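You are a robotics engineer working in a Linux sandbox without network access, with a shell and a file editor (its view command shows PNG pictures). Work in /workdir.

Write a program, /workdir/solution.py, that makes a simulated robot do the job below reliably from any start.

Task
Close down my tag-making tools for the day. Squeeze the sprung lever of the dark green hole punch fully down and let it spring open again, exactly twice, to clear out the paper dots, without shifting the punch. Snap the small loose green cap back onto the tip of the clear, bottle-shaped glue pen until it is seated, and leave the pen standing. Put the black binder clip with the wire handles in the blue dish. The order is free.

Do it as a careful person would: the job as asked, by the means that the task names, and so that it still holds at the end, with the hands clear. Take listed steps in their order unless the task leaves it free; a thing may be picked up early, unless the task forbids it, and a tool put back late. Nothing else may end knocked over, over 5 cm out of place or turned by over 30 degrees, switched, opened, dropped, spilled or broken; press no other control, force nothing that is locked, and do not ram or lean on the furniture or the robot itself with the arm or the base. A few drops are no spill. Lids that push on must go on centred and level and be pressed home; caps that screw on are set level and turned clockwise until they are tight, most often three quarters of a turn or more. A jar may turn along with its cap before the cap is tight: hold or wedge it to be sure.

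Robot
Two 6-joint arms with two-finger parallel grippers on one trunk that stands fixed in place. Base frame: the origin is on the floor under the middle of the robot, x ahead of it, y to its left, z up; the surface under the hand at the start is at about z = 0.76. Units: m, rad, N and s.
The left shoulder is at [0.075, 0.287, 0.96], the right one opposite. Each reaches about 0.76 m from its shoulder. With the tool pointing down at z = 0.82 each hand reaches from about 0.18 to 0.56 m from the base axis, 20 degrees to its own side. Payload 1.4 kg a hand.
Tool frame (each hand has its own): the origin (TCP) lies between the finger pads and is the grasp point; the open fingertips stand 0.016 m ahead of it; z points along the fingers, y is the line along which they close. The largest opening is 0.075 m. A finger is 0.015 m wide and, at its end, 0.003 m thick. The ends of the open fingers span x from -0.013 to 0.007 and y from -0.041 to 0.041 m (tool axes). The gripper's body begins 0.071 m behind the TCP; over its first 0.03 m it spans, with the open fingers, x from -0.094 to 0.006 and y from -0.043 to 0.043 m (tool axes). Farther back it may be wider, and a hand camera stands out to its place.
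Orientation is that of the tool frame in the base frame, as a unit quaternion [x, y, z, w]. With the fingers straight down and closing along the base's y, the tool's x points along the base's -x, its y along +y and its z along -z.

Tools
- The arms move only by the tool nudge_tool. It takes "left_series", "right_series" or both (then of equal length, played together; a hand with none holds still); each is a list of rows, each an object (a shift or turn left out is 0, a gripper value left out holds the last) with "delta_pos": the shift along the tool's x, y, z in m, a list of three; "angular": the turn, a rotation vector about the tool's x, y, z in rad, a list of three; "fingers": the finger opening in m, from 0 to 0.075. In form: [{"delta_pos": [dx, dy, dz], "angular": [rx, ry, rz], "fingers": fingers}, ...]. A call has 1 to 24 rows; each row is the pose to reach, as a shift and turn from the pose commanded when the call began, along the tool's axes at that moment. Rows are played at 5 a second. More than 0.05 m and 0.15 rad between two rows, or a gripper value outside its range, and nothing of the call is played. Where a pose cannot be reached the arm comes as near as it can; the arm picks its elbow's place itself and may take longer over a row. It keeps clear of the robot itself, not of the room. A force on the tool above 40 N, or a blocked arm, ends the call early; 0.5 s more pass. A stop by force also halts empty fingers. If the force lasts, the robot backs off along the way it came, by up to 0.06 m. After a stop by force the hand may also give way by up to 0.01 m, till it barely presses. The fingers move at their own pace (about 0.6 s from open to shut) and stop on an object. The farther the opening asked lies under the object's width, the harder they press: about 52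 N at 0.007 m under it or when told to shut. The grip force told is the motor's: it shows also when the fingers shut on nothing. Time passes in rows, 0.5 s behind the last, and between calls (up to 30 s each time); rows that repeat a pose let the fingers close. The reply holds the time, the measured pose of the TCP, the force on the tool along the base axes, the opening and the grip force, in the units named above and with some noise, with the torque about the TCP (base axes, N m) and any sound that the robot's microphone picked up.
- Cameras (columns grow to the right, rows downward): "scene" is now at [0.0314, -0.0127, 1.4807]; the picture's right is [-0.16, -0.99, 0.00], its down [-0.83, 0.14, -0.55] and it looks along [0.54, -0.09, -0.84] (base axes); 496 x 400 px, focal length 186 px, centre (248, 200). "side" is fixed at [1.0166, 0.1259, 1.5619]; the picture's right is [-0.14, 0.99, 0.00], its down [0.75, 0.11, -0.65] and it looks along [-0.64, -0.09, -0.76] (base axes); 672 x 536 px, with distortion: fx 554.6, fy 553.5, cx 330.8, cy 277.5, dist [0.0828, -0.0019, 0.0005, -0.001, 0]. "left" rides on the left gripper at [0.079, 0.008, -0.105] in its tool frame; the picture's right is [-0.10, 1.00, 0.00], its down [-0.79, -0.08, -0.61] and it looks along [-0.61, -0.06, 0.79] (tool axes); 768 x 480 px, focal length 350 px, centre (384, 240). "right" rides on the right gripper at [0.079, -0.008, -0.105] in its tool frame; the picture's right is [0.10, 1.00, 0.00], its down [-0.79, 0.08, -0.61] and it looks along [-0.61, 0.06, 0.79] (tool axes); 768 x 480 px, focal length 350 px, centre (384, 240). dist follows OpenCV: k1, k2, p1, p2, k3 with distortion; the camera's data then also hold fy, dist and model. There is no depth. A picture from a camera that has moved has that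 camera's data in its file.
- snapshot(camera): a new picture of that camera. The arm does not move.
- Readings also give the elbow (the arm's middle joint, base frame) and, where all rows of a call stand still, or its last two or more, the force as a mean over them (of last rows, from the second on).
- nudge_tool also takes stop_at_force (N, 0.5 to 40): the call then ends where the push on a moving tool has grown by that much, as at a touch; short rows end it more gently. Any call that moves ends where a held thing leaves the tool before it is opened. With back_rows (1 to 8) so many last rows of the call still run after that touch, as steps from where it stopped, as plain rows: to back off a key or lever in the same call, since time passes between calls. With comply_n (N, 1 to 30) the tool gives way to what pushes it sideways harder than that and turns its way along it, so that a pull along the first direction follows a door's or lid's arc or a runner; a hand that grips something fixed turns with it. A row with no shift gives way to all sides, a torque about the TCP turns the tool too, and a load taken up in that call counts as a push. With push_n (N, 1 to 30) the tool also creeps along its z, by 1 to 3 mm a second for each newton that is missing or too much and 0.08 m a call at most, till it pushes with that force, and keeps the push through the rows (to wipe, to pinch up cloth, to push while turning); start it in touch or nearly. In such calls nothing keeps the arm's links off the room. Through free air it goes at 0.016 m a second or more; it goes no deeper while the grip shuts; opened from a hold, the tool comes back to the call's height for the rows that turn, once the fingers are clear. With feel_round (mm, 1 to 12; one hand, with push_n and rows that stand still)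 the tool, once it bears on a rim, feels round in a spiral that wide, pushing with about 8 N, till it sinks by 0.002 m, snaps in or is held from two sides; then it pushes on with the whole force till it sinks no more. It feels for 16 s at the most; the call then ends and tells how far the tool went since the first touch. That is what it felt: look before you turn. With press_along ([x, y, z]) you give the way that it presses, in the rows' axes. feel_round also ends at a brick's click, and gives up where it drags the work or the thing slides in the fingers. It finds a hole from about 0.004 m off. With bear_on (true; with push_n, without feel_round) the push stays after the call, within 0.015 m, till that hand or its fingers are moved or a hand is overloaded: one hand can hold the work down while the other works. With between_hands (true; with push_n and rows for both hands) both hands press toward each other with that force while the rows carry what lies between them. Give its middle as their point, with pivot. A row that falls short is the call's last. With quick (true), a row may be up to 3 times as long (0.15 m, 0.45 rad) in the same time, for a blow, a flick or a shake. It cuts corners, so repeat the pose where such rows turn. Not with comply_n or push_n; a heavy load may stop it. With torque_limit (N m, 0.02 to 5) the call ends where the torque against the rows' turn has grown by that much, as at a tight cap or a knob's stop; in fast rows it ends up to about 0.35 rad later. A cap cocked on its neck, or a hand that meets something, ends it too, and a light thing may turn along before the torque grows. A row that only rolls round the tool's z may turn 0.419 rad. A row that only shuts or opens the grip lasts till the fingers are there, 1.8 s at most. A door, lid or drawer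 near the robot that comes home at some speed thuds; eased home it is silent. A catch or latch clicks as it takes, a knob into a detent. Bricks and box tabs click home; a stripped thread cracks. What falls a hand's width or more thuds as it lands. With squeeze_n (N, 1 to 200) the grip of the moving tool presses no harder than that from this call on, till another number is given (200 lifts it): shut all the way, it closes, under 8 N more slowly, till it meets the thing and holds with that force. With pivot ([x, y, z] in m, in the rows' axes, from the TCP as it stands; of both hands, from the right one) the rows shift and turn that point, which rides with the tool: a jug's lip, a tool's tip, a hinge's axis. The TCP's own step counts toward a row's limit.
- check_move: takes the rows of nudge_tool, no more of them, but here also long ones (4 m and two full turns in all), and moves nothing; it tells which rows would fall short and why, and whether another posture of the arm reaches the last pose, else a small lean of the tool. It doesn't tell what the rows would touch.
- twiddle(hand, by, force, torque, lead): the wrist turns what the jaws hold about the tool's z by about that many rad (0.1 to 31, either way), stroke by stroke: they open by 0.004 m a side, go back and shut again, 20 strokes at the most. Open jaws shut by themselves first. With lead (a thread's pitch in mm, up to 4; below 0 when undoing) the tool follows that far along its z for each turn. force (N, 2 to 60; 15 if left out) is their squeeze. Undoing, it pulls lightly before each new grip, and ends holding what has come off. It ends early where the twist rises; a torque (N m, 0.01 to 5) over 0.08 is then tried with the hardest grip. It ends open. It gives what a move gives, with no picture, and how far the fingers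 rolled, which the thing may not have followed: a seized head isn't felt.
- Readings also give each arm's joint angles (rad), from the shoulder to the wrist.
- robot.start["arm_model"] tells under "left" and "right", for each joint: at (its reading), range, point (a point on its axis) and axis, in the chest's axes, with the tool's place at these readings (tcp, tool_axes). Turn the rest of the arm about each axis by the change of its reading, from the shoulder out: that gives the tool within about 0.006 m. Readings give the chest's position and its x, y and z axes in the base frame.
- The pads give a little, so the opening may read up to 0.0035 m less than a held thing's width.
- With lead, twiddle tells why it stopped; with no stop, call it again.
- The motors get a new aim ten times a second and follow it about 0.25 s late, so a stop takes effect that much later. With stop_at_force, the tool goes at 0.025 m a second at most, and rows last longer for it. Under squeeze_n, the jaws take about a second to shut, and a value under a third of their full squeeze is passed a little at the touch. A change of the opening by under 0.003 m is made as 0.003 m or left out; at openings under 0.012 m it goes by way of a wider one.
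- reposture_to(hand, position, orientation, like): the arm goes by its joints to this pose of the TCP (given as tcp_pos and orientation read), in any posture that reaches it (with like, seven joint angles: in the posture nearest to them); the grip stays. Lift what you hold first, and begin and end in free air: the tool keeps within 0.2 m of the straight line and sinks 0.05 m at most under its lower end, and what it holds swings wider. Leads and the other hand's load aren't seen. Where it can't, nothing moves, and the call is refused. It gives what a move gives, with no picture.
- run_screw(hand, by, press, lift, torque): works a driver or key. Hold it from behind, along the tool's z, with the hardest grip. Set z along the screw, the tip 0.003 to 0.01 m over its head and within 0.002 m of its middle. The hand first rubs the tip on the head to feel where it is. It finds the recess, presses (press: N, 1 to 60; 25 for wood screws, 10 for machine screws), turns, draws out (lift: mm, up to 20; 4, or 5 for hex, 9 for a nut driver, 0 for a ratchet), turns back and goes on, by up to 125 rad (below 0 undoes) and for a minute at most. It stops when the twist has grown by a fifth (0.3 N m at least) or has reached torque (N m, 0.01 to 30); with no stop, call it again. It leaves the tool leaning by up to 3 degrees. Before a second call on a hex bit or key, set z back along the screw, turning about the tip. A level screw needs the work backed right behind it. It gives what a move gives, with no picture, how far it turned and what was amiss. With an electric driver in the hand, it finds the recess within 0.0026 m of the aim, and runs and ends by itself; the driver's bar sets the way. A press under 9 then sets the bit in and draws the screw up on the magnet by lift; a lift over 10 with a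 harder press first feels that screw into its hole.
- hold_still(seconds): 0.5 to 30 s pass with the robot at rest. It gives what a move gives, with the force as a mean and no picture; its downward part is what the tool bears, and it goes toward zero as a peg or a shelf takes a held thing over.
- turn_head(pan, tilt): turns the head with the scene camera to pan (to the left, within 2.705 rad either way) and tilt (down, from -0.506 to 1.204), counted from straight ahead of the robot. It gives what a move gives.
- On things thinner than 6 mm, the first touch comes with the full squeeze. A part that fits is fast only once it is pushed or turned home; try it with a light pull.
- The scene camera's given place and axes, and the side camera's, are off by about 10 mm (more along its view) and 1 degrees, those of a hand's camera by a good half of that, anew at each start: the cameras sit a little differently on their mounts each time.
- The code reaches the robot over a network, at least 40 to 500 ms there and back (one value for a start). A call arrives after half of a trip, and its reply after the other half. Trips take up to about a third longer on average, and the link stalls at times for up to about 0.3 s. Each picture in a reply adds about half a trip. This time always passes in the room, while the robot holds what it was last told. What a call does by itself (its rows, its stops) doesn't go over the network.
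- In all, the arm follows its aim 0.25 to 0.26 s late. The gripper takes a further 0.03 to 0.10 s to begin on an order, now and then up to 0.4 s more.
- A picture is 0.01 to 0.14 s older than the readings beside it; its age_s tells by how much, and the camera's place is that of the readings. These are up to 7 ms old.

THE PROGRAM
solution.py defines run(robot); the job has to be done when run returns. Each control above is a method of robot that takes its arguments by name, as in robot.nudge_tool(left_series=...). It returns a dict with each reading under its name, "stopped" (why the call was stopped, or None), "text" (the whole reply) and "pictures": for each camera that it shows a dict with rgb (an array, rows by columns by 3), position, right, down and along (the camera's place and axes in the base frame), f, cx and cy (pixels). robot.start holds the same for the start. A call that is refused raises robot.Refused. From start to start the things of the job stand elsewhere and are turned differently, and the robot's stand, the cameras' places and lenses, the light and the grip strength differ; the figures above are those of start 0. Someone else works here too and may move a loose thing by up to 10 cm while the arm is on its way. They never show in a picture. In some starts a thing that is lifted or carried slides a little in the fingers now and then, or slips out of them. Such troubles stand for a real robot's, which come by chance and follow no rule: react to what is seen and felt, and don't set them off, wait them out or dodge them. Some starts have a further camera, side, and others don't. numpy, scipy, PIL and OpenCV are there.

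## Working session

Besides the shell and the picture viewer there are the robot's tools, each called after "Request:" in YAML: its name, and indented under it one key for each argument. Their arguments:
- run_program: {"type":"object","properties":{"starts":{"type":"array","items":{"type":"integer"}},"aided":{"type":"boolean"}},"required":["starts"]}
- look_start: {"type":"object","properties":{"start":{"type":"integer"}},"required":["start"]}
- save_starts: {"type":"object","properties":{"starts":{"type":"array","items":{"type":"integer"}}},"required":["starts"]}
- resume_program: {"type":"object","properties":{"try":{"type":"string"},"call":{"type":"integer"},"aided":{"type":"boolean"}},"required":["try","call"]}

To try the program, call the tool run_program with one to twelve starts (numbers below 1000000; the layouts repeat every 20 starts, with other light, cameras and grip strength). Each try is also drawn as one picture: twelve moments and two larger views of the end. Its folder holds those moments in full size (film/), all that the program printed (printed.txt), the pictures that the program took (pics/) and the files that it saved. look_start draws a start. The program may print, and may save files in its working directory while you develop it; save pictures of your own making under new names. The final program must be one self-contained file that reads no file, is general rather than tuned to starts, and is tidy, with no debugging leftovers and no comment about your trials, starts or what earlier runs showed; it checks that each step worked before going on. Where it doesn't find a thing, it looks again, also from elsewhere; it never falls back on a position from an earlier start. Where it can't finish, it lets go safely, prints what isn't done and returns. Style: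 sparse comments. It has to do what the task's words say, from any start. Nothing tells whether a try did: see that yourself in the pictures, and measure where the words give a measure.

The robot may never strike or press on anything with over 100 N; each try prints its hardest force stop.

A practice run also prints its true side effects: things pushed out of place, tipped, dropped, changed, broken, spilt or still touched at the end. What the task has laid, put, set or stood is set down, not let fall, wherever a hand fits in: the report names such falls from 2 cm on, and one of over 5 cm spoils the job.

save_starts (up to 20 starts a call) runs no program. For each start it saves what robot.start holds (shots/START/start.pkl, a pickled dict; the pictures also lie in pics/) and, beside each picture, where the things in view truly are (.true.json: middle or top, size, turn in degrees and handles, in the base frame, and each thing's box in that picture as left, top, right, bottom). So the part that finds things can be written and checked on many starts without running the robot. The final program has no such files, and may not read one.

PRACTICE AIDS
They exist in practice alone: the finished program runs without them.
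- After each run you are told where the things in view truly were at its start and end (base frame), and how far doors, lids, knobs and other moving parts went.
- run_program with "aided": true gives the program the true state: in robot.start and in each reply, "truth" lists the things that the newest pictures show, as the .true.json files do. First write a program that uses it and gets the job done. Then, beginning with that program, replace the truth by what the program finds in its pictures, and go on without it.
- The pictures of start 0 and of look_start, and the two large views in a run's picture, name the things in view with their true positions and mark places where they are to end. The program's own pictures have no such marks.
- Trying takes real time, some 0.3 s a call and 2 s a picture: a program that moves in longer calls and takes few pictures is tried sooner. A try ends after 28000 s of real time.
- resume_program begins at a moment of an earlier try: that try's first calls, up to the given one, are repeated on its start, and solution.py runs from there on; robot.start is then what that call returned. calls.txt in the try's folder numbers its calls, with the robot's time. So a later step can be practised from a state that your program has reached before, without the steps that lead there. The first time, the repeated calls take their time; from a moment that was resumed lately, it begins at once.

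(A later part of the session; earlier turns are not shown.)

```bash
cd /workdir && cat src/c_things.py
```

```text
# ---------------------------------------------------------------- finding things

class Patch:
    """The part of a view round a thing, for trying outlines on."""

    SIZE = 128

    def __init__(self, view, shape, p, R, slack=0.008):
        self.view, self.shape = view, shape
        uv = view.project(p + shape.points @ R.T)
        scale = view.K[0, 0] / max((p - view.c) @ view.R[:, 2], 0.03)
        span = np.ptp(uv, axis=0).max() + 2 * (slack + shape.rim) * scale
        self.zoom = self.SIZE / span
        self.corner = (uv.min(axis=0) + uv.max(axis=0) - span) / 2
        self.rim = int(max(3, 2 * shape.rim * scale * self.zoom))
        M = np.c_[np.eye(2), -self.corner] * self.zoom
        self.paint, self.clear = (cv2.warpAffine(image, M, (self.SIZE,) * 2).astype(np.float32).ravel() / 255
                                  for image in (view.paints[shape.paint], view.clear))
        self.paint *= self.clear
        self.sharpness = min(1.0, scale * shape.span / 40) * min(1.0, scale / 1400)

    def draw(self, p, R):
        body, around = np.zeros((2, self.SIZE, self.SIZE), np.uint8)
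        for solid, value in self.shape.solids:
            uv = (self.view.project(p + solid @ R.T) - self.corner) * self.zoom
            hull = cv2.convexHull(np.round(np.clip(uv, -2000, 2000) * 16).astype(np.int32))
            cv2.fillConvexPoly(body, hull, value, cv2.LINE_AA, 4)
            cv2.fillConvexPoly(around, hull, 1, cv2.LINE_8, 4)
        return body, cv2.dilate(around, np.ones((self.rim | 1,) * 2, np.uint8))

    def score(self, p, R):
        """How well the outline and the paint agree, and how much that counts."""
        body, around = self.draw(p, R)
        body = body.ravel().astype(np.float32) / 255
        both, seen = body @ self.paint, body @ self.clear
        share = seen / max(body.sum(), 1)
        return both / max(seen + around.ravel() @ self.paint - both, 1), ramp(share, 0.3, 0.9)


def agreement(patches, p, R):
    """The mean score in several pictures, and how many pictures' worth of the thing they show."""
    scores, shares = np.array([patch.score(p, R) for patch in patches]).reshape(-1, 2).T
    weights = shares * [patch.sharpness for patch in patches]
    return scores @ weights / max(weights.sum(), 1e-6), shares.sum()


def climb(score, start, steps, fine=0.04):
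    simplex = np.vstack([np.zeros(len(steps)), np.eye(len(steps))])
    options = {"initial_simplex": simplex, "xatol": fine, "fatol": 1, "maxfev": 150}
    best = minimize(lambda v: -score(start + v * steps), simplex[0], method="Nelder-Mead", options=options)
    return start + best.x * steps


class Shape:
    """The look of a thing on the table; its place is (x, y, yaw).

    Its bulk is a list of upright cylinders: how far along the thing, radius, height.
    """

    def __init__(self, name, paint, solids, enough, bulk, covers=(), turns=False, rim=0.004, detail=None):
        self.name, self.paint, self.enough, self.bulk = name, paint, enough, bulk
        self.turns, self.rim, self.detail = turns, rim, detail
        self.solids = [(s, 255) for s in solids] + [(s, 0) for s in covers]
        self.points = np.vstack([s for s, _ in self.solids])
        self.middle = (np.vstack(solids).min(axis=0) + np.vstack(solids).max(axis=0)) / 2
        self.span = np.ptp(self.points, axis=0).max()

    @staticmethod
    def pose(place):
        return spot(place), turn(UP * place[2])

    def patches(self, views, place):
        return [Patch(v, self, *self.pose(place)) for v in views if v.sees(spot(place, self.middle[2]), 4)]

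    def judge(self, views, place):
        return agreement(self.patches(views, place), *self.pose(place))

    def fit(self, views, place, step=0.003, fine=0.04):
        patches = [patch for patch in self.patches(views, place) if patch.score(*self.pose(place))[1] > 0]
        patches = sorted(patches, key=lambda patch: -patch.sharpness)[:6]
        if not patches:
            return place
        free = 3 if self.turns else 2
        steps = np.array([step, step, 2 * step / self.span])[:free]
        best = climb(lambda v: agreement(patches, *self.pose(np.r_[v, place[free:]]))[0], place[:free], steps, fine)
        return np.r_[best, place[free:]]

    def guesses(self, view):
        """Places at which blobs of the right paint and size could be the thing."""
        mask = ((view.paints[self.paint] > 127) & (view.clear > 0)).astype(np.uint8)
        mask = cv2.morphologyEx(mask, cv2.MORPH_OPEN, np.ones((5, 5) if self.paint == "pale" else (3, 3), np.uint8))
        _, _, stats, centres = cv2.connectedComponentsWithStats(mask)
        for area, centre in zip(stats[1:, cv2.CC_STAT_AREA], centres[1:]):
            p = spot(view.lift(centre, self.middle[2]))
            if area < 25 or not (0.05 < p[0] < 0.95 and abs(p[1]) < 0.7) or norm(p - view.c) > 0.7:
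                continue
            full = cv2.contourArea(cv2.convexHull(view.project(p + self.points).astype(np.float32)))
            if not 0.2 < area / full < 2:
                continue
            tried = []
            for yaw in np.arange(18 if self.turns else 1) * np.pi / 9:
                place = np.r_[(p - turn(UP * yaw) @ self.middle)[:2], yaw]
                tried.append((self.judge([view], place)[0], place))
            score, place = max(tried, key=lambda t: t[0])
            if score > 0.5 * self.enough:
                yield self.fit([view], place, 0.004, 0.25)

    def find(self, views, shown=1.5):
        """The best score that the thing gets in these views, and its place; None if that is too low."""
        places = [place for view in views for place in self.guesses(view)]
        places.sort(key=lambda place: -np.prod(np.minimum(self.judge(views, place), (1, 3))))
        fits = []
        while places and len(fits) < 5:
            fits.append(self.fit(views, places.pop(0)))
            places = [v for v in places if norm(v[:2] - fits[-1][:2]) > 0.5 * self.span + 0.004]
        if self.turns:
            fits += [self.fit(views, v + np.r_[2 * self.middle[0] * flat(v[2])[:2], np.pi]) for v in fits]
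        best = (self.enough, None)
        for place in fits:
            score, seen = self.judge(views, place)
            if self.detail:
                score -= 0.3 * ramp(-self.detail(views, place) / max(seen, 1), -1, 0)
            if seen >= shown and score > best[0]:
                best = (score, place)
        return best


def edge_strength(view, points, along):
    """How plainly edges that run this way show at these points, from -1 to 1."""
    uv = view.project(points)
    way = view.project(points + 0.0005 * along) - uv
    way /= np.linalg.norm(way, axis=-1, keepdims=True) + 1e-9
    image = np.log(cv2.GaussianBlur(view.rgb.astype(np.float32), (0, 0), 0.8) + 6)

    def sample(source, at):
        return cv2.remap(source, at.astype(np.float32), None, cv2.INTER_LINEAR)

    def change(d):
        step = sample(image, uv + d) - sample(image, uv - d)
        mean = step.mean(axis=-1)
        return mean ** 2 + np.sum((step - mean[..., None]) ** 2, axis=-1)

    across, on = change(way[..., ::-1] * [1, -1]), change(way)
    return (across - on) / (across + on + 0.05 ** 2) * (sample(cv2.erode(view.clear, np.ones((5, 5), np.uint8)), uv) > 250)


def pen_axis(views, place):
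    """The pen's place by the edges of its foot, collar and nozzle, and how plainly they show."""
    sides = [(z, r, a, 1) for a in (-1.53, 1.53) for z, r in np.r_[np.linspace((1, 11), (16, 11.3), 8),
             np.linspace((94, 10.8), (99, 10.8), 6), np.linspace((101, 3.2), (112, 1.1), 10)]]
    arcs = [(z, r, a, 0) for z, r in ((0, 11), (93.3, 10.8)) for a in np.linspace(-1.2, 1.2, 12)]
    arcs += [(99.3, 10.8, np.pi + side * a, 0) for side in (-1, 1) for a in np.linspace(0.45, 1.3, 6)]
    z, r, a, upright = np.array(sides + arcs).T[..., None]
    offsets = np.stack(np.meshgrid(*[np.arange(-20, 21) * 0.00025] * 2, [0.0]), axis=-1).reshape(-1, 1, 3)
    total, count = np.zeros(len(offsets)), 1
    for view in views:
        angle = a + np.arctan2(view.c[1] - place[1], view.c[0] - place[0])
        outward = np.hstack([np.cos(angle), np.sin(angle), 0 * angle])
        points = spot(place) + (r * outward + z * UP) / 1000
        total += edge_strength(view, points + offsets, np.where(upright, UP, np.cross(UP, outward))).sum(axis=1)
        count += view.sees(points, 3).sum()
    total = ndimage.gaussian_filter(total.reshape(41, 41), 1.5, mode="nearest")
    return place + offsets[np.argmax(total), 0], total.max() / count


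def wire_strength(views, place):
    """How plainly the clip's wire handles show on the side that this place has them."""
    p, R = Shape.pose(place)
    points = np.array([[(x, side * (y + 0.07 * (x - 0.018)), 0.008) for x in np.arange(0.018, 0.037, 0.001)]
                       for side in (-1, 1) for y in np.arange(0.003, 0.008, 0.0005)])
    return sum(edge_strength(v, p + points @ R.T, R[:, 0]).mean(axis=1).reshape(2, -1).max(axis=1).sum() for v in views)


COLLAR, NOZZLE = 0.1, 0.1135
CAP_SOLIDS = [lathe((0, 6.6), (6, 6.6), (10, 6), (13, 5.2), (15.3, 4.3)), lathe((15, 1.9), (18, 1.5))]
CAP = Shape("cap", "green", CAP_SOLIDS, 0.6, [(0, 0.008, 0.02)])
LYING_CAP = Shape("cap", "green", [(s - 0.008 * UP) @ turn([0, -np.pi / 2, 0]) + 0.0064 * UP for s in CAP_SOLIDS],
                  0.6, [(0, 0.012, 0.014)], turns=True)
CAP_ON_PEN = Shape("cap", "green", [s + COLLAR * UP for s in CAP_SOLIDS], 0.6, [])
PEN = Shape("glue pen", "pale", [lathe((20, 11.5), (35, 14.5), (55, 16), (75, 15), (90, 12.3), (99.5, 10.8))],
            0.4, [(0, 0.022, 0.09), (0, 0.016, 0.104), (0, 0.012, 0.122)], rim=0.008)
PUNCH = Shape("hole punch", "green",
              [block(24.5, -48.5, 48.5, 3, 13), block(17, -38, -10, 13, 41),
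               prism(14, (-40, 34), (-40, 37), (13, 51), (13, 48))],
              0.6, [(-0.028, 0.033, 0.043), (0, 0.028, 0.053), (0.033, 0.03, 0.065)],
              covers=[prism(17.5, (12.5, 50), (12.5, 51.5), (55.5, 63.5), (55.5, 62))], turns=True, rim=0.008)
CLIP = Shape("binder clip", "black", [prism(15.7, (-10, 0), (-2, 0), (10.5, 5.5), (7, 13.5), (-9, 16))],
             0.58, [(0, 0.02, 0.018), (0.028, 0.014, 0.012)], turns=True, detail=wire_strength)
DISH = Shape("blue dish", "blue", [lathe((12, 41), (22, 49), (33, 55))], 0.6, [(0, 0.056, 0.034)], rim=0.01)
SHAPES = (CAP, LYING_CAP, CAP_ON_PEN, PEN, PUNCH, CLIP, DISH)
```

```bash
cd /workdir && sed -n 1,320p src/e_job.py
```

```text
# ---------------------------------------------------------------- the job

# Where a hand looks from: heading towards the other arm, radius, height, lean, twist.
SWEEP = [(0.75, 0.27, 0.23, 0.0, 0.0), (1.0, 0.33, 0.2, 0.15, -0.45), (0.95, 0.46, 0.19, 0.45, 0.1),
         (0.6, 0.47, 0.19, 0.5, 0.5), (0.5, 0.36, 0.21, 0.15, 0.55), (0.3, 0.38, 0.22, 0.3, -0.1),
         (0.25, 0.5, 0.19, 0.5, -0.3), (-0.1, 0.47, 0.2, 0.4, 0.3)]
TWISTS = (0, -0.3, 0.3, -0.6, 0.6, -0.9, 0.9, -1.25, 1.25)
PINCH = 0.0055
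TRAVEL = np.radians(22)


@lru_cache
def skin(width):
    """Points on and in the fingers, and on and in the rest of a hand."""
    t = np.linspace(0, 1, 8)[:, None, None]
    i, j = np.triu_indices(8, 1)
    parts = [(part[i] + t * (part[j] - part[i])).reshape(-1, 3) for part in gripper(width)]
    return np.vstack(parts[:2]), np.vstack(parts[2:])


def lean_of(R):
    return np.arctan2(-R[2, 0], -R[2, 2])


class Job:
    def __init__(self, robot):
        self.rig = Rig(robot)
        self.arms = list(self.rig.arms.values())
        self.places, self.last = {}, {}
        self.carried, self.strokes = None, 0

    # ------------------------------------------------------------ looking

    def sweep(self, arm):
        self.take_up(arm)
        views = []
        for inward, radius, height, lean, twist in SWEEP:
            heading = -arm.side * inward
            R = attitude(heading - arm.side * twist, lean)
            arm.travel(spot(arm.foot + radius * flat(heading), height), R, None if arm.held else OPEN)
            views.append(self.rig.look(arm))
        return views

    def survey(self):
        survey = self.rig.survey
        for arm in self.arms:
            self.sweep(arm)
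            survey.measure_tips(arm.hand, arm.read("width"))
        survey.polish()
        for view in survey.views:
            self.rig.mask(view)
        note("links", [v.links for v in survey.views], [b.tips is not None for b in survey.bodies.values()])  #D
        for thing in (CAP, PEN, PUNCH, CLIP, DISH):
            self.spot_in(thing, survey.views)

    def forget(self, thing):
        self.places = {shape: place for shape, place in self.places.items() if shape.name != thing.name}

    def spot_in(self, thing, views):
        """Finds a thing in these views, however it lies."""
        self.forget(thing)
        found = [(*shape.find(views), shape) for shape in SHAPES if shape.name == thing.name]
        score, place, shape = max(found, key=lambda f: f[0] * (f[1] is not None))
        note("find", thing.name, SHAPES.index(shape), [round(f[0], 2) for f in found], place)  #D
        if place is None:
            return False
        self.places[shape] = self.last[thing.name] = pen_axis(views, place)[0] if shape is PEN else place
        return True

    def view_of(self, arm, place, height=0.0, twist=0.0):
        """A picture of a place, from above everything."""
        heading = arm.heading(place)
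        target = spot(arm.foot + np.clip(arm.distance(place), 0.26, 0.85) * flat(heading), height)
        for turned in heading + twist * np.array([1, 0.5, 0]):
            for slant, back in ((0.6, 0.3), (0.75, 0.33), (0.9, 0.38), (1.05, 0.46), (0.42, 0.3), (0.2, 0.3)):
                R = attitude(turned, slant - 0.37)
                p = target - (back - height) * (flat(turned) * np.sin(slant) - UP * np.cos(slant)) - R @ arm.body.lens
                p[2] = max(p[2], HIGH + 0.018)
                if arm.reaches(p, R):
                    self.take_up(arm).travel(p, R, None if arm.held else OPEN)
                    return self.rig.look(arm)
        raise Trouble("a place is out of the hand's sight")

    def handiest(self, place):
        """The arm to look at a place with: the one that is at work, if it holds something."""
        return min(self.arms, key=lambda arm: abs(arm.distance(place) - 0.45) - bool(arm.held))

    def take_up(self, arm):
        self.rig.other(arm).park()
        return arm

    def seek(self, thing):
        """Looks for a thing round its last place, then all over the table."""
        last = self.last.get(thing.name, np.array([0.45, 0, 0]))
        arm = self.handiest(last)
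        views = [self.view_of(arm, last + shift * flat(arm.heading(last)), twist=twist)
                 for shift, twist in ((0, -0.6), (-0.06, 0), (0.04, 0.6))]
        for further in ([arm] if arm.held else [arm, self.rig.other(arm)]) + [None]:
            if self.spot_in(thing, views):
                return
            if further:
                views += self.sweep(further)
        raise Trouble(f"the {thing.name} is nowhere to be seen")

    def shape_of(self, thing):
        """The shape that a thing has as it lies now."""
        if not any(shape.name == thing.name for shape in self.places):
            self.seek(thing)
        return next(shape for shape in self.places if shape.name == thing.name)

    def place_of(self, thing):
        shape = self.shape_of(thing)
        return self.places[shape]

    def still_there(self, shape, view):
        last = self.places[shape]
        place = shape.fit([view], last)
        score, seen = shape.judge([view], place)
        note("  check", shape.name, round(score, 2), round(seen, 2), ((place - last) * 1000).round(1))  #D
        return (seen > 0.1 and score > 0.8 * shape.enough and abs(place[2] - last[2]) < 0.25
                and norm(place[:2] - last[:2]) < 0.005 + 0.03 * shape.span)

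    def expect(self, shape, arm):
        """A picture that shows a thing in its place; if it doesn't, the thing is sought."""
        view = self.rig.look(arm)
        if not self.still_there(shape, view):
            self.seek(shape)
            raise Again(f"the {shape.name} was not in its place")
        return view

    def confirm(self, shape, arm):
        """Checks a thing's place from above, and finds it anew if it is not there."""
        if self.still_there(shape, self.view_of(arm, self.places[shape], shape.middle[2])):
            return True
        self.seek(shape)
        return False

    def mind_pen(self, arm, p):
        if PEN in self.places and norm(self.places[PEN][:2] - p[:2]) < 0.24:
            if not self.still_there(PEN, self.view_of(arm, self.places[PEN])):
                before = self.places[PEN]
                self.seek(PEN)
                if norm(self.places[PEN] - before) > 0.005:
                    raise Again("the glue pen was moved")
                self.take_up(arm)

    # ------------------------------------------------------------ planning

    def room(self, arm, poses, width, spare):
        """How near the hand, with its camera's line of sight, comes to the table and to other things."""
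        fingers, rest = skin(width)
        whole = np.vstack([rest, fingers, np.linspace(arm.body.lens, TIP, 12), arm.cargo])
        least = 1.0
        for p, R, *_ in poses:
            points = p + whole @ R.T
            least = min(least, points[:len(rest), 2].min() - TABLE)
            for shape, place in self.places.items():
                near = points[:len(rest)] if shape is spare else points
                for along, radius, height in shape.bulk:
                    out = np.linalg.norm(near[:, :2] - place[:2] - along * flat(place[2])[:2], axis=1) - radius
                    least = min(least, np.hypot(np.maximum(out, 0), np.maximum(near[:, 2] - TABLE - height, 0)).min())
        return least

    def stance(self, arm, options, width, spare, limit=np.inf):
        """Of (cost, p, R, ...) poses, the cheapest that the hand can come down to."""
        best = None
        for cost, p, R, *more in sorted(options, key=lambda option: option[0]):
            if cost >= limit:
                break
            room = self.room(arm, [(p, R)], width, spare)
            if room < 0.005 or cost + 60 * max(0.025 - room, 0) >= limit:
                continue
            q, miss = arm.joints(p, R, 0.06)
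            if miss > 5e-4 or not arm.reaches(p + 0.02 * UP, R):
                continue
            cost += 0.6 * (not arm.reaches(p + 0.015 * flat(arm.heading(p)), R))
            room = min(room, self.room(arm, map(arm.body.tool, arm.ascent(q)), width, spare))
            cost += 60 * max(0.025 - room, 0)
            if room > 0.005 and cost < limit:
                best, limit = (cost, p, R, *more), cost
        return best

    @staticmethod
    def twists(arm, target, lean, point, twists=TWISTS):
        """Poses of one lean that bring a point of the tool to the target."""
        for twist in twists:
            R = attitude(arm.heading(target) + twist, lean)
            yield 0.6 * abs(twist), target - R @ point, R

    # ------------------------------------------------------------ taking up and putting back

    def lift(self, arm, shape, cargo):
        """Takes note of what the shut fingers hold, as points in the tool frame, and raises it."""
        p, R = arm.pose()
        arm.held, arm.cargo, self.carried = arm.read("width"), cargo, (arm, shape, p, R)
        self.forget(shape)
        arm.move(p + 0.03 * UP, R, pace=0.015)

    def set_down(self, arm, p, R):
        """Puts what the hand holds on the table, with the tool above p."""
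        p = spot(p, 0.0005 - (arm.cargo @ R[2]).min())
        arm.travel(p + 0.025 * UP, R)
        arm.move(p + 0.004 * UP, R, pace=0.008)
        arm.settle(p, R, aside=0.003, tries=5)
        self.last[self.carried[1].name], self.carried = p, None
        arm.release(arm.held + 0.02)
        arm.move(p + 0.03 * UP, R, pace=0.012)
        arm.rise()

    def clear_hands(self):
        """Puts back what is still held; what was lost will be sought under the hand."""
        if self.carried:
            arm, shape, p, R = self.carried
            try:
                if arm.held:
                    self.set_down(arm, p, R)
            finally:
                if self.carried and not arm.held:
                    self.last[shape.name], self.carried = arm.pose(TIP)[0], None

    # ------------------------------------------------------------ the cap

    def plan_cap(self, cap, spare):
        pen = spot(self.places[PEN], COLLAR + PINCH)
        best = (np.inf, None, None)
        for lean in (0.42, 0.32, 0.52, 0.2, 0.62, 0.72, 0.8):
            for arm in self.arms:
                cost = 2.5 * abs(lean - 0.4) + 2 * max(arm.distance(cap), arm.distance(pen))
                pick = self.stance(arm, self.twists(arm, cap, lean, TIP), 0.035, spare, best[0] - cost)
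                put = pick and self.stance(arm, self.twists(arm, pen, lean, TIP), 0.035, PEN, best[0] - cost - pick[0])
                if put:
                    best = (cost + pick[0] + put[0], arm, pick[2])
        if best[1] is None:
            raise Trouble("no hand can bring the cap to the pen")
        note("plan cap", best[0], best[1].hand, best[2][:, 2])  #D
        return best[1:]

    def close_in(self, arm, shape, R, height):
        """Comes down over the cap, looking at it again and again, and shuts the fingers on it."""
        self.take_up(arm)
        self.mind_pen(arm, self.places[shape])
        arm.travel(spot(self.places[shape], height + 0.07) - R @ TIP, R, 0.035)
        views = []
        for above in (0.07, 0.025, 0.004):
            arm.move(spot(self.places[shape], height + above) - R @ TIP, R, pace=0.012)
            views.append(self.expect(shape, arm))
            self.places[shape] = shape.fit(views, self.places[shape])
        arm.settle(spot(self.places[shape], height), R, TIP)
        if not 0.007 < arm.fingers(0.0) < 0.017:
            self.miss(arm, shape, 0.035)

    def miss(self, arm, shape, width):
        arm.fingers(width)
        arm.rise(pace=0.015)
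        self.forget(shape)
        raise Again(f"the fingers missed the {shape.name}")

    def held_cap(self, arm, view, rim, axes):
        """Where the cap's rim is in the tool frame; None if it doesn't show as it should."""
        p, R = arm.body.holder(view)
        patch = Patch(view, CAP, p + R @ rim, R @ axes)
        across = np.cross([0, 1, 0], rim - arm.body.lens)
        steps = np.c_[[0, 1, 0], across / norm(across)]
        shift = climb(lambda v: patch.score(p + R @ (rim + steps @ v), R @ axes)[0], np.zeros(2), np.full(2, 0.002))
        rim = rim + steps @ shift
        score = patch.score(p + R @ rim, R @ axes)[0]
        note("  held", round(score, 2), (shift * 1000).round(1), arm.read("width"))  #D
        note("  RIM", (p + R @ rim).round(4), arm.pose(rim)[0].round(4), R[:, 2], self.places.get(CAP), self.places.get(PEN))  #D
        return rim if score > 0.5 else None

    def pick_cap(self, shape):
        base = shape.points[:, 2].min()
        arm, R = self.plan_cap(spot(self.places[shape], base + PINCH), PEN if shape is CAP_ON_PEN else CAP)
        self.close_in(arm, shape, R, base + PINCH)
        p, R = arm.pose()
        rim = self.held_cap(arm, self.rig.look(arm), R.T @ (spot(self.places[shape], base) - p) * [1, 0, 1], R.T)
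        if rim is None:
            self.miss(arm, shape, 0.035)
        self.rig.snaps = 0
        self.lift(arm, shape, rim + CAP.points @ R)
        return arm, rim, R.T

    def aim_cap(self, arm, rim, axes, R):
        """Lines the cap up over the nozzle by sight. Gives the rim and the pen's axis as the arm reckons it."""
        pen, axis, first = self.places[PEN], spot(self.places[PEN]), rim
        for _ in range(3):
            arm.settle(axis + (NOZZLE + 0.006) * UP, R, rim, up=0.002)
            view = self.rig.look(arm)
            rim = self.held_cap(arm, view, rim, axes)
            if rim is not None:
                arm.cargo = rim + CAP.points @ axes.T
            if rim is None or norm(rim - first) > 0.004:
                raise Again("the cap slid in the fingers")
            seen, plain = pen_axis([view], pen)
            note("  axis", round(plain, 2), (seen - pen) * 1000)  #D
            if plain < 0.28 or norm(seen - pen) > 0.004:
                return rim, None
            p, held = arm.body.holder(view)
            side = R[:, 1]
            off = (spot(seen) - p - held @ rim) @ side
            axis += side * ((arm.pose(rim)[0] - axis) @ side + off)
            note("  off", round(off * 1000, 1))  #D
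            if abs(off) < 0.001:
                break
        return rim, axis

    def lower_cap(self, arm, rim, R, axis):
        """Lowers the cap over the nozzle; False if its rim stays on the nozzle's tip."""
        arm.settle(axis + (NOZZLE + 0.004) * UP, R, rim, 0.0007, 0.002)
        stuck = 0
        for _ in range(25):
            off = arm.pose(rim)[0] - axis
            note("  lower", (off * 1000).round(1), ((arm.aim - arm.q()) * 1000).round(1))  #D
            if off[2] < COLLAR + 0.004:
                return True
            stuck = stuck + 1 if (arm.aim - arm.q())[1] > 0.03 else 0
            if stuck > 2:
                break
            waiting = off[2] > NOZZLE + 0.002 and norm(off[:2]) > 0.0013
            arm.creep(axis + (off[2] - 0.003 * (not waiting)) * UP, R, rim)
```

```bash
cd /workdir && sed -n 321,610p src/e_job.py
```

```text
        return off[2] < NOZZLE - 0.005

    def press_cap(self, arm, rim, axis):
        """Presses straight down till the cap snaps."""
        q0, lead, trim = arm.q(), 0.5 * (arm.aim - arm.q()), np.zeros(6)
        J = arm.body.tool(q0, rim)[2]
        q0 = q0 + arm.correction(np.r_[axis + COLLAR * UP - arm.pose(rim)[0], 0, 0, 0], J)

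        def lean_on(force):
            arm.glide([arm.bearing(q0, force, rim) + lead + trim])
            off = arm.pose(rim)[0] - axis
            note("  press", round(force, 1), (off * 1000).round(1), arm.read("force"), round(arm.push(rim), 1), ((arm.q() - q0) * 1000).round(1))  #D
            trim[:] += 0.6 * arm.correction(np.r_[-off[:2], 0, 0, 0, 0], J)
            return norm(off[:2]) < 0.007 and off[2] > COLLAR - 0.004 - 0.0003 * force

        force, steady = 0.0, True
        while steady and not self.rig.snaps and force < 19:
            force += 1.5
            steady = lean_on(force)
        if self.rig.snaps:
            force += 2
            lean_on(force)
        for easing in np.linspace(force, 0, int(force / 3) + 2)[1:] if steady else [0]:
            lean_on(easing)

    def seat_cap(self, arm, rim, axes):
        """One try at bringing the held cap onto the pen."""
        pen = self.places[PEN]
        put = self.stance(arm, self.twists(arm, spot(pen, COLLAR), lean_of(axes.T), rim), 0.035, PEN)
        if put is None:
            raise Again("this hand cannot bring the cap to the pen")
        R = put[2]
        arm.travel(spot(pen, 0.145) - R @ rim, R)
        arm.move(spot(pen, 0.122) - R @ rim, R, pace=0.012)
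        rim, axis = self.aim_cap(arm, rim, axes, R)
        if axis is None:
            return self.seek(PEN)
        for out in (0, -0.0025, 0.0025, -0.005, 0.005):
            shifted = axis + out * np.cross(R[:, 1], UP)
            lowered = self.lower_cap(arm, rim, R, shifted)
            if lowered:
                self.press_cap(arm, rim, shifted)
            if self.rig.snaps:
                return None
            note("NOSNAP" if lowered else "BLOCKED", out)  #D
            arm.move(shifted + (NOZZLE + 0.008) * UP - R @ rim, R, pace=0.008)
            if lowered:
                break
        return self.seek(PEN)

    def cap_pen(self):
        self.place_of(PEN)
        shape = self.shape_of(CAP)
        if shape is LYING_CAP:
            return self.stand_cap()
        arm, rim, axes = self.pick_cap(shape)
        for _ in range(3):
            self.seat_cap(arm, rim, axes)
            if self.rig.snaps:
                self.places[CAP_ON_PEN] = self.last[CAP.name] = self.places[PEN]
                self.carried = None
                arm.release(0.04)
                p, R = arm.pose()
                arm.move(p + 0.04 * UP, R, pace=0.012)
                return arm.rise()
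        raise Again("the cap did not snap on")

    def stand_cap(self):
        raise Trouble("the cap lies on its side")

    def pen_capped(self):
        if self.rig.snaps and CAP_ON_PEN in self.places:
            self.confirm(CAP_ON_PEN, self.handiest(self.places[CAP_ON_PEN]))
            return CAP_ON_PEN in self.places
        return False

    # ------------------------------------------------------------ the clip

    def plan_clip(self, arm, needed):
        """How to take the clip by its two ends, if it is to be put down with at least the needed lean."""
        clip, options = self.places[CLIP], []
        leans = (0.45, 0.35, 0.2, 0.05, -0.15, -0.35, 0.55, 0.65, 0.75, 0.82)
        for end, skew, lean, bank in product((0, np.pi), np.arange(-5, 6) * 0.15, leans, (0, -0.1, 0.1, -0.2, 0.2)):
            heading = clip[2] + end + skew
            twist = abs(wrap(heading - arm.heading(clip)))
            if twist < 2.1:
                R = turn(bank * flat(heading)) @ attitude(heading, lean)
                target = spot(clip, 0.006 + 0.016 * abs(bank)) - 0.001 * flat(clip[2])
                cost = 2 * abs(skew) + 2 * skew ** 2 + 4 * abs(bank) + abs(lean - 0.45) + max(needed - lean, 0)
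                options.append((cost + 0.2 * twist, target - R @ TIP, R))
        return self.stance(arm, options, 0.055, CLIP)

    def plan_drop(self, arm, middle, lean):
        """A pose that holds the clip, whose middle is given in the tool frame, on the dish's floor."""
        dish, options = spot(self.places[DISH]), []
        for short in (0, 0.008, 0.016):
            for new in np.clip(lean + np.arange(-1, 9) * 0.15, -0.2, 0.82):
                for cost, p, R in self.twists(arm, dish - short * flat(arm.heading(dish)), new, middle):
                    points = p + arm.cargo @ R.T - dish
                    out = np.linalg.norm(points[:, :2], axis=1)
                    floor = np.interp(out, (0.022, 0.036, 0.046, 0.054), (0.004, 0.01, 0.021, 0.033))
                    options.append((cost + 1.5 * abs(new - lean) + 40 * short, p + UP * np.max(floor - points[:, 2]), R))
        return self.stance(arm, options, 0.045, DISH)

    def pick_clip(self, arm, p, R):
        """Takes up the clip, and gives its middle in the tool frame."""
        self.take_up(arm)
        self.mind_pen(arm, p)
        arm.travel(p + 0.07 * UP, R, 0.055)
        for above in (0.07, 0.025):
            arm.move(p + above * UP, R)
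            self.expect(CLIP, arm)
        arm.settle(p + 0.025 * UP, R, aside=0.002, up=0.005)
        arm.move(p + 0.003 * UP, R, pace=0.01)
        arm.settle(p, R, aside=0.0015, up=0.0015)
        width = arm.fingers(0.0)
        note("  clip width", width)  #D
        if not 0.026 < width < 0.04:
            self.miss(arm, CLIP, 0.055)
        (p, R), clip = arm.pose(), self.places[CLIP]
        body = R.T @ (spot(clip) - p) * [1, 0, 1]
        heading = np.arctan2(-R[0, 1], R[1, 1])
        axes = R.T @ turn(UP * (heading + np.pi * (np.cos(heading - clip[2]) < 0)))
        self.lift(arm, CLIP, body + np.vstack([CLIP.points, block(6, 12, 42, 7, 9)]) @ axes.T)
        return body + axes @ (0.008, 0, 0)

    def carry(self, arm, p, R):
        """Carries low over the table where the way is clear, else high."""
        here, facing = arm.pose()
        path = arm.line(np.r_[here[:2], max(here[2], p[2])], facing, arm.q())
        path += arm.line(p, R, path[-1])
        poses = [arm.body.tool(q) for q in path]
        if all(pose[0][2] > p[2] - 0.002 for pose in poses) and self.room(arm, poses, 0.035, DISH) > 0.025:
            note("  low")  #D
            if arm.follow(path, pace=0.025):
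                raise Trouble(f"the {arm.hand} arm was stopped on its way")
        else:
            arm.travel(p, R)

    def stow_clip(self):
        dish, _ = self.place_of(DISH), self.place_of(CLIP)
        arm = min(self.arms, key=lambda arm: arm.distance(dish))
        pick = self.plan_clip(arm, np.interp(arm.distance(dish), (0.47, 0.66), (0, 0.8)))
        if pick is None:
            raise Trouble("no hand can get at the clip")
        note("plan clip", pick[0], pick[2][:, 2])  #D
        middle = self.pick_clip(arm, *pick[1:])
        for _ in range(3):
            drop = self.plan_drop(arm, middle, lean_of(pick[2]))
            if drop is None:
                raise Trouble("the dish is out of reach")
            _, p, R = drop
            note("plan drop", drop[0], R[:, 2], p - spot(self.places[DISH]))  #D
            self.carry(arm, p + 0.044 * UP, R)
            if self.still_there(DISH, self.rig.look(arm)):
                arm.settle(p + 0.04 * UP, R, aside=0.004, up=0.006, tries=3)
                arm.move(p + 0.004 * UP, R, pace=0.012)
                arm.settle(p, R, aside=0.003, up=0.002, tries=3)
                note("  clip width", arm.read("width"))  #D
                if self.still_there(DISH, self.rig.look(arm)):
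                    self.last[CLIP.name], self.carried = self.places[DISH], None
                    arm.release(0.045)
                    arm.move(p + 0.05 * UP, R, pace=0.015)
                    return arm.rise()
            self.seek(DISH)
        raise Trouble("the dish is not where it was seen")

    def clip_stowed(self):
        dish = self.place_of(DISH)
        if CLIP in self.places:
            return norm(self.places[CLIP][:2] - dish[:2]) < 0.035
        arm = self.handiest(dish)
        view = self.view_of(arm, dish)
        if not self.still_there(DISH, view):
            self.seek(DISH)
            dish = self.places[DISH]
            view = self.view_of(self.handiest(dish), dish)
        inside, outline = (cv2.convexHull(np.round(view.project(spot(dish) + points)).astype(np.int32))
                           for points in (lathe((33, 52)), CLIP.points))
        mask = cv2.fillConvexPoly(np.zeros_like(view.clear), inside, 255) & view.clear
        black = np.sum(view.paints["black"][mask > 0] > 127) / cv2.contourArea(outline)
        note("  black in dish", round(black, 2))  #D
        return black > 0.35

    # ------------------------------------------------------------ the punch

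    def paddle(self, angle):
        """The point of the lever that the fingers press, with the lever turned down by this angle."""
        p, R = Shape.pose(self.places[PUNCH])
        return p + R @ ([-0.036, 0, 0.034] + turn([0, angle, 0]) @ [0.076, 0, 0.026])

    def lever_angle(self, arm):
        p, R = Shape.pose(self.places[PUNCH])
        x, _, z = R.T @ (arm.pose(TIP)[0] - p) - [-0.036, 0, 0.034]
        return np.arctan2(0.026, 0.076) - np.arctan2(z, x)

    def plan_punch(self):
        self.place_of(PUNCH)
        target, best = self.paddle(TRAVEL), None
        for arm in sorted(self.arms, key=lambda arm: arm.distance(target)):
            options = [(cost + 2 * abs(lean - 0.3) + 3 * arm.distance(target), p, R, arm)
                       for lean in (0.3, 0.15, 0.45, 0.6) for cost, p, R in self.twists(arm, target, lean, TIP)]
            best = self.stance(arm, options, 0.03, PUNCH, best[0] if best else np.inf) or best
        if best is None:
            raise Trouble("no hand can get at the punch")
        note("plan punch", best[0], best[3].hand, best[2][:, 2])  #D
        return best[3], best[2]

    def stroke(self, arm, R):
        """Presses the lever to its stop and lets it up again; gives how far it went."""
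        def aim(angle, force):
            return arm.bearing(arm.body.joints(self.paddle(angle) - R @ TIP, R, arm.q())[0], force, TIP)

        arm.fingers(0.0)
        arm.settle(self.paddle(0) + 0.003 * UP, R, TIP, 0.0012, 0.002)
        angle, force, stopped = 0.0, 0.0, False
        for _ in range(24):
            ahead = np.clip(TRAVEL + 0.02 - angle, 0, 0.035)
            stopped = arm.glide([aim(angle + ahead, force + (2.5 if force < 24 else 1.5))])
            if stopped:
                break
            angle, force = self.lever_angle(arm), arm.push(TIP)
            note("  lever", np.degrees(angle).round(1), round(force, 1), arm.read("force"), ((arm.pose(TIP)[0] - self.paddle(angle)) * 1000).round(1))  #D
            deep = angle > TRAVEL + 0.02
            if force > (30 if deep else 33) or arm.read("force")[2] > 35 or (angle > 0.5 * TRAVEL and force < 6):
                break
        shares = [] if stopped else [0.8, 0.6, 0.4, 0.2, 0]
        arm.glide([aim(share * min(angle, TRAVEL), share * 0.75 * force) for share in shares] + [aim(-0.05, 0)], 0.012)
        arm.move(self.paddle(0) + 0.02 * UP - R @ TIP, R, pace=0.012)
        return angle if force > 15 else 0.0

    def work_punch(self):
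        arm, R = self.plan_punch()
        self.take_up(arm)
        self.mind_pen(arm, self.places[PUNCH])
        arm.travel(self.paddle(0) + 0.06 * UP - R @ TIP, R, 0.05)
        self.expect(PUNCH, arm)
        arm.move(self.paddle(0) + 0.016 * UP - R @ TIP, R, pace=0.012)
        while self.strokes < 2:
            self.expect(PUNCH, arm)
            angle = self.stroke(arm, R)
            if angle < 0.6 * TRAVEL:
                self.forget(PUNCH)
                raise Again("the fingers missed the lever")
            self.strokes += 1
            self.short |= angle < TRAVEL - 0.06
            arm.fingers(0.05)
        self.expect(PUNCH, arm)
        arm.rise()

    def punched(self):
        return self.strokes == 2

    def attempt(self, step, done):
        """Works at a step till it is seen to be done; gives what is amiss if it is not."""
        amiss = "it did not work out"
        for tries_left in range(6, -1, -1):
            try:
                self.clear_hands()
                if done():
                    return None
                if tries_left:
                    step()
            except Again as trouble:
                note("AGAIN", trouble)  #D
                amiss = str(trouble)
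            except Trouble as trouble:
                note("TROUBLE", trouble)  #D
                return str(trouble)
        return amiss


def run(robot):
    job = Job(robot)
    job.short = False
    steps = {"capping the glue pen": (job.cap_pen, job.pen_capped),
             "putting the clip in the dish": (job.stow_clip, job.clip_stowed),
             "working the punch twice": (job.work_punch, job.punched)}
    job.survey()
    for _ in range(2):
        amiss = {name: job.attempt(*step) for name, step in steps.items()}
    job.clear_hands()
    for arm in job.arms:
        arm.park()
    for name, why in amiss.items():
        if why:
            print(f"Not done: {name} ({why}).")
```

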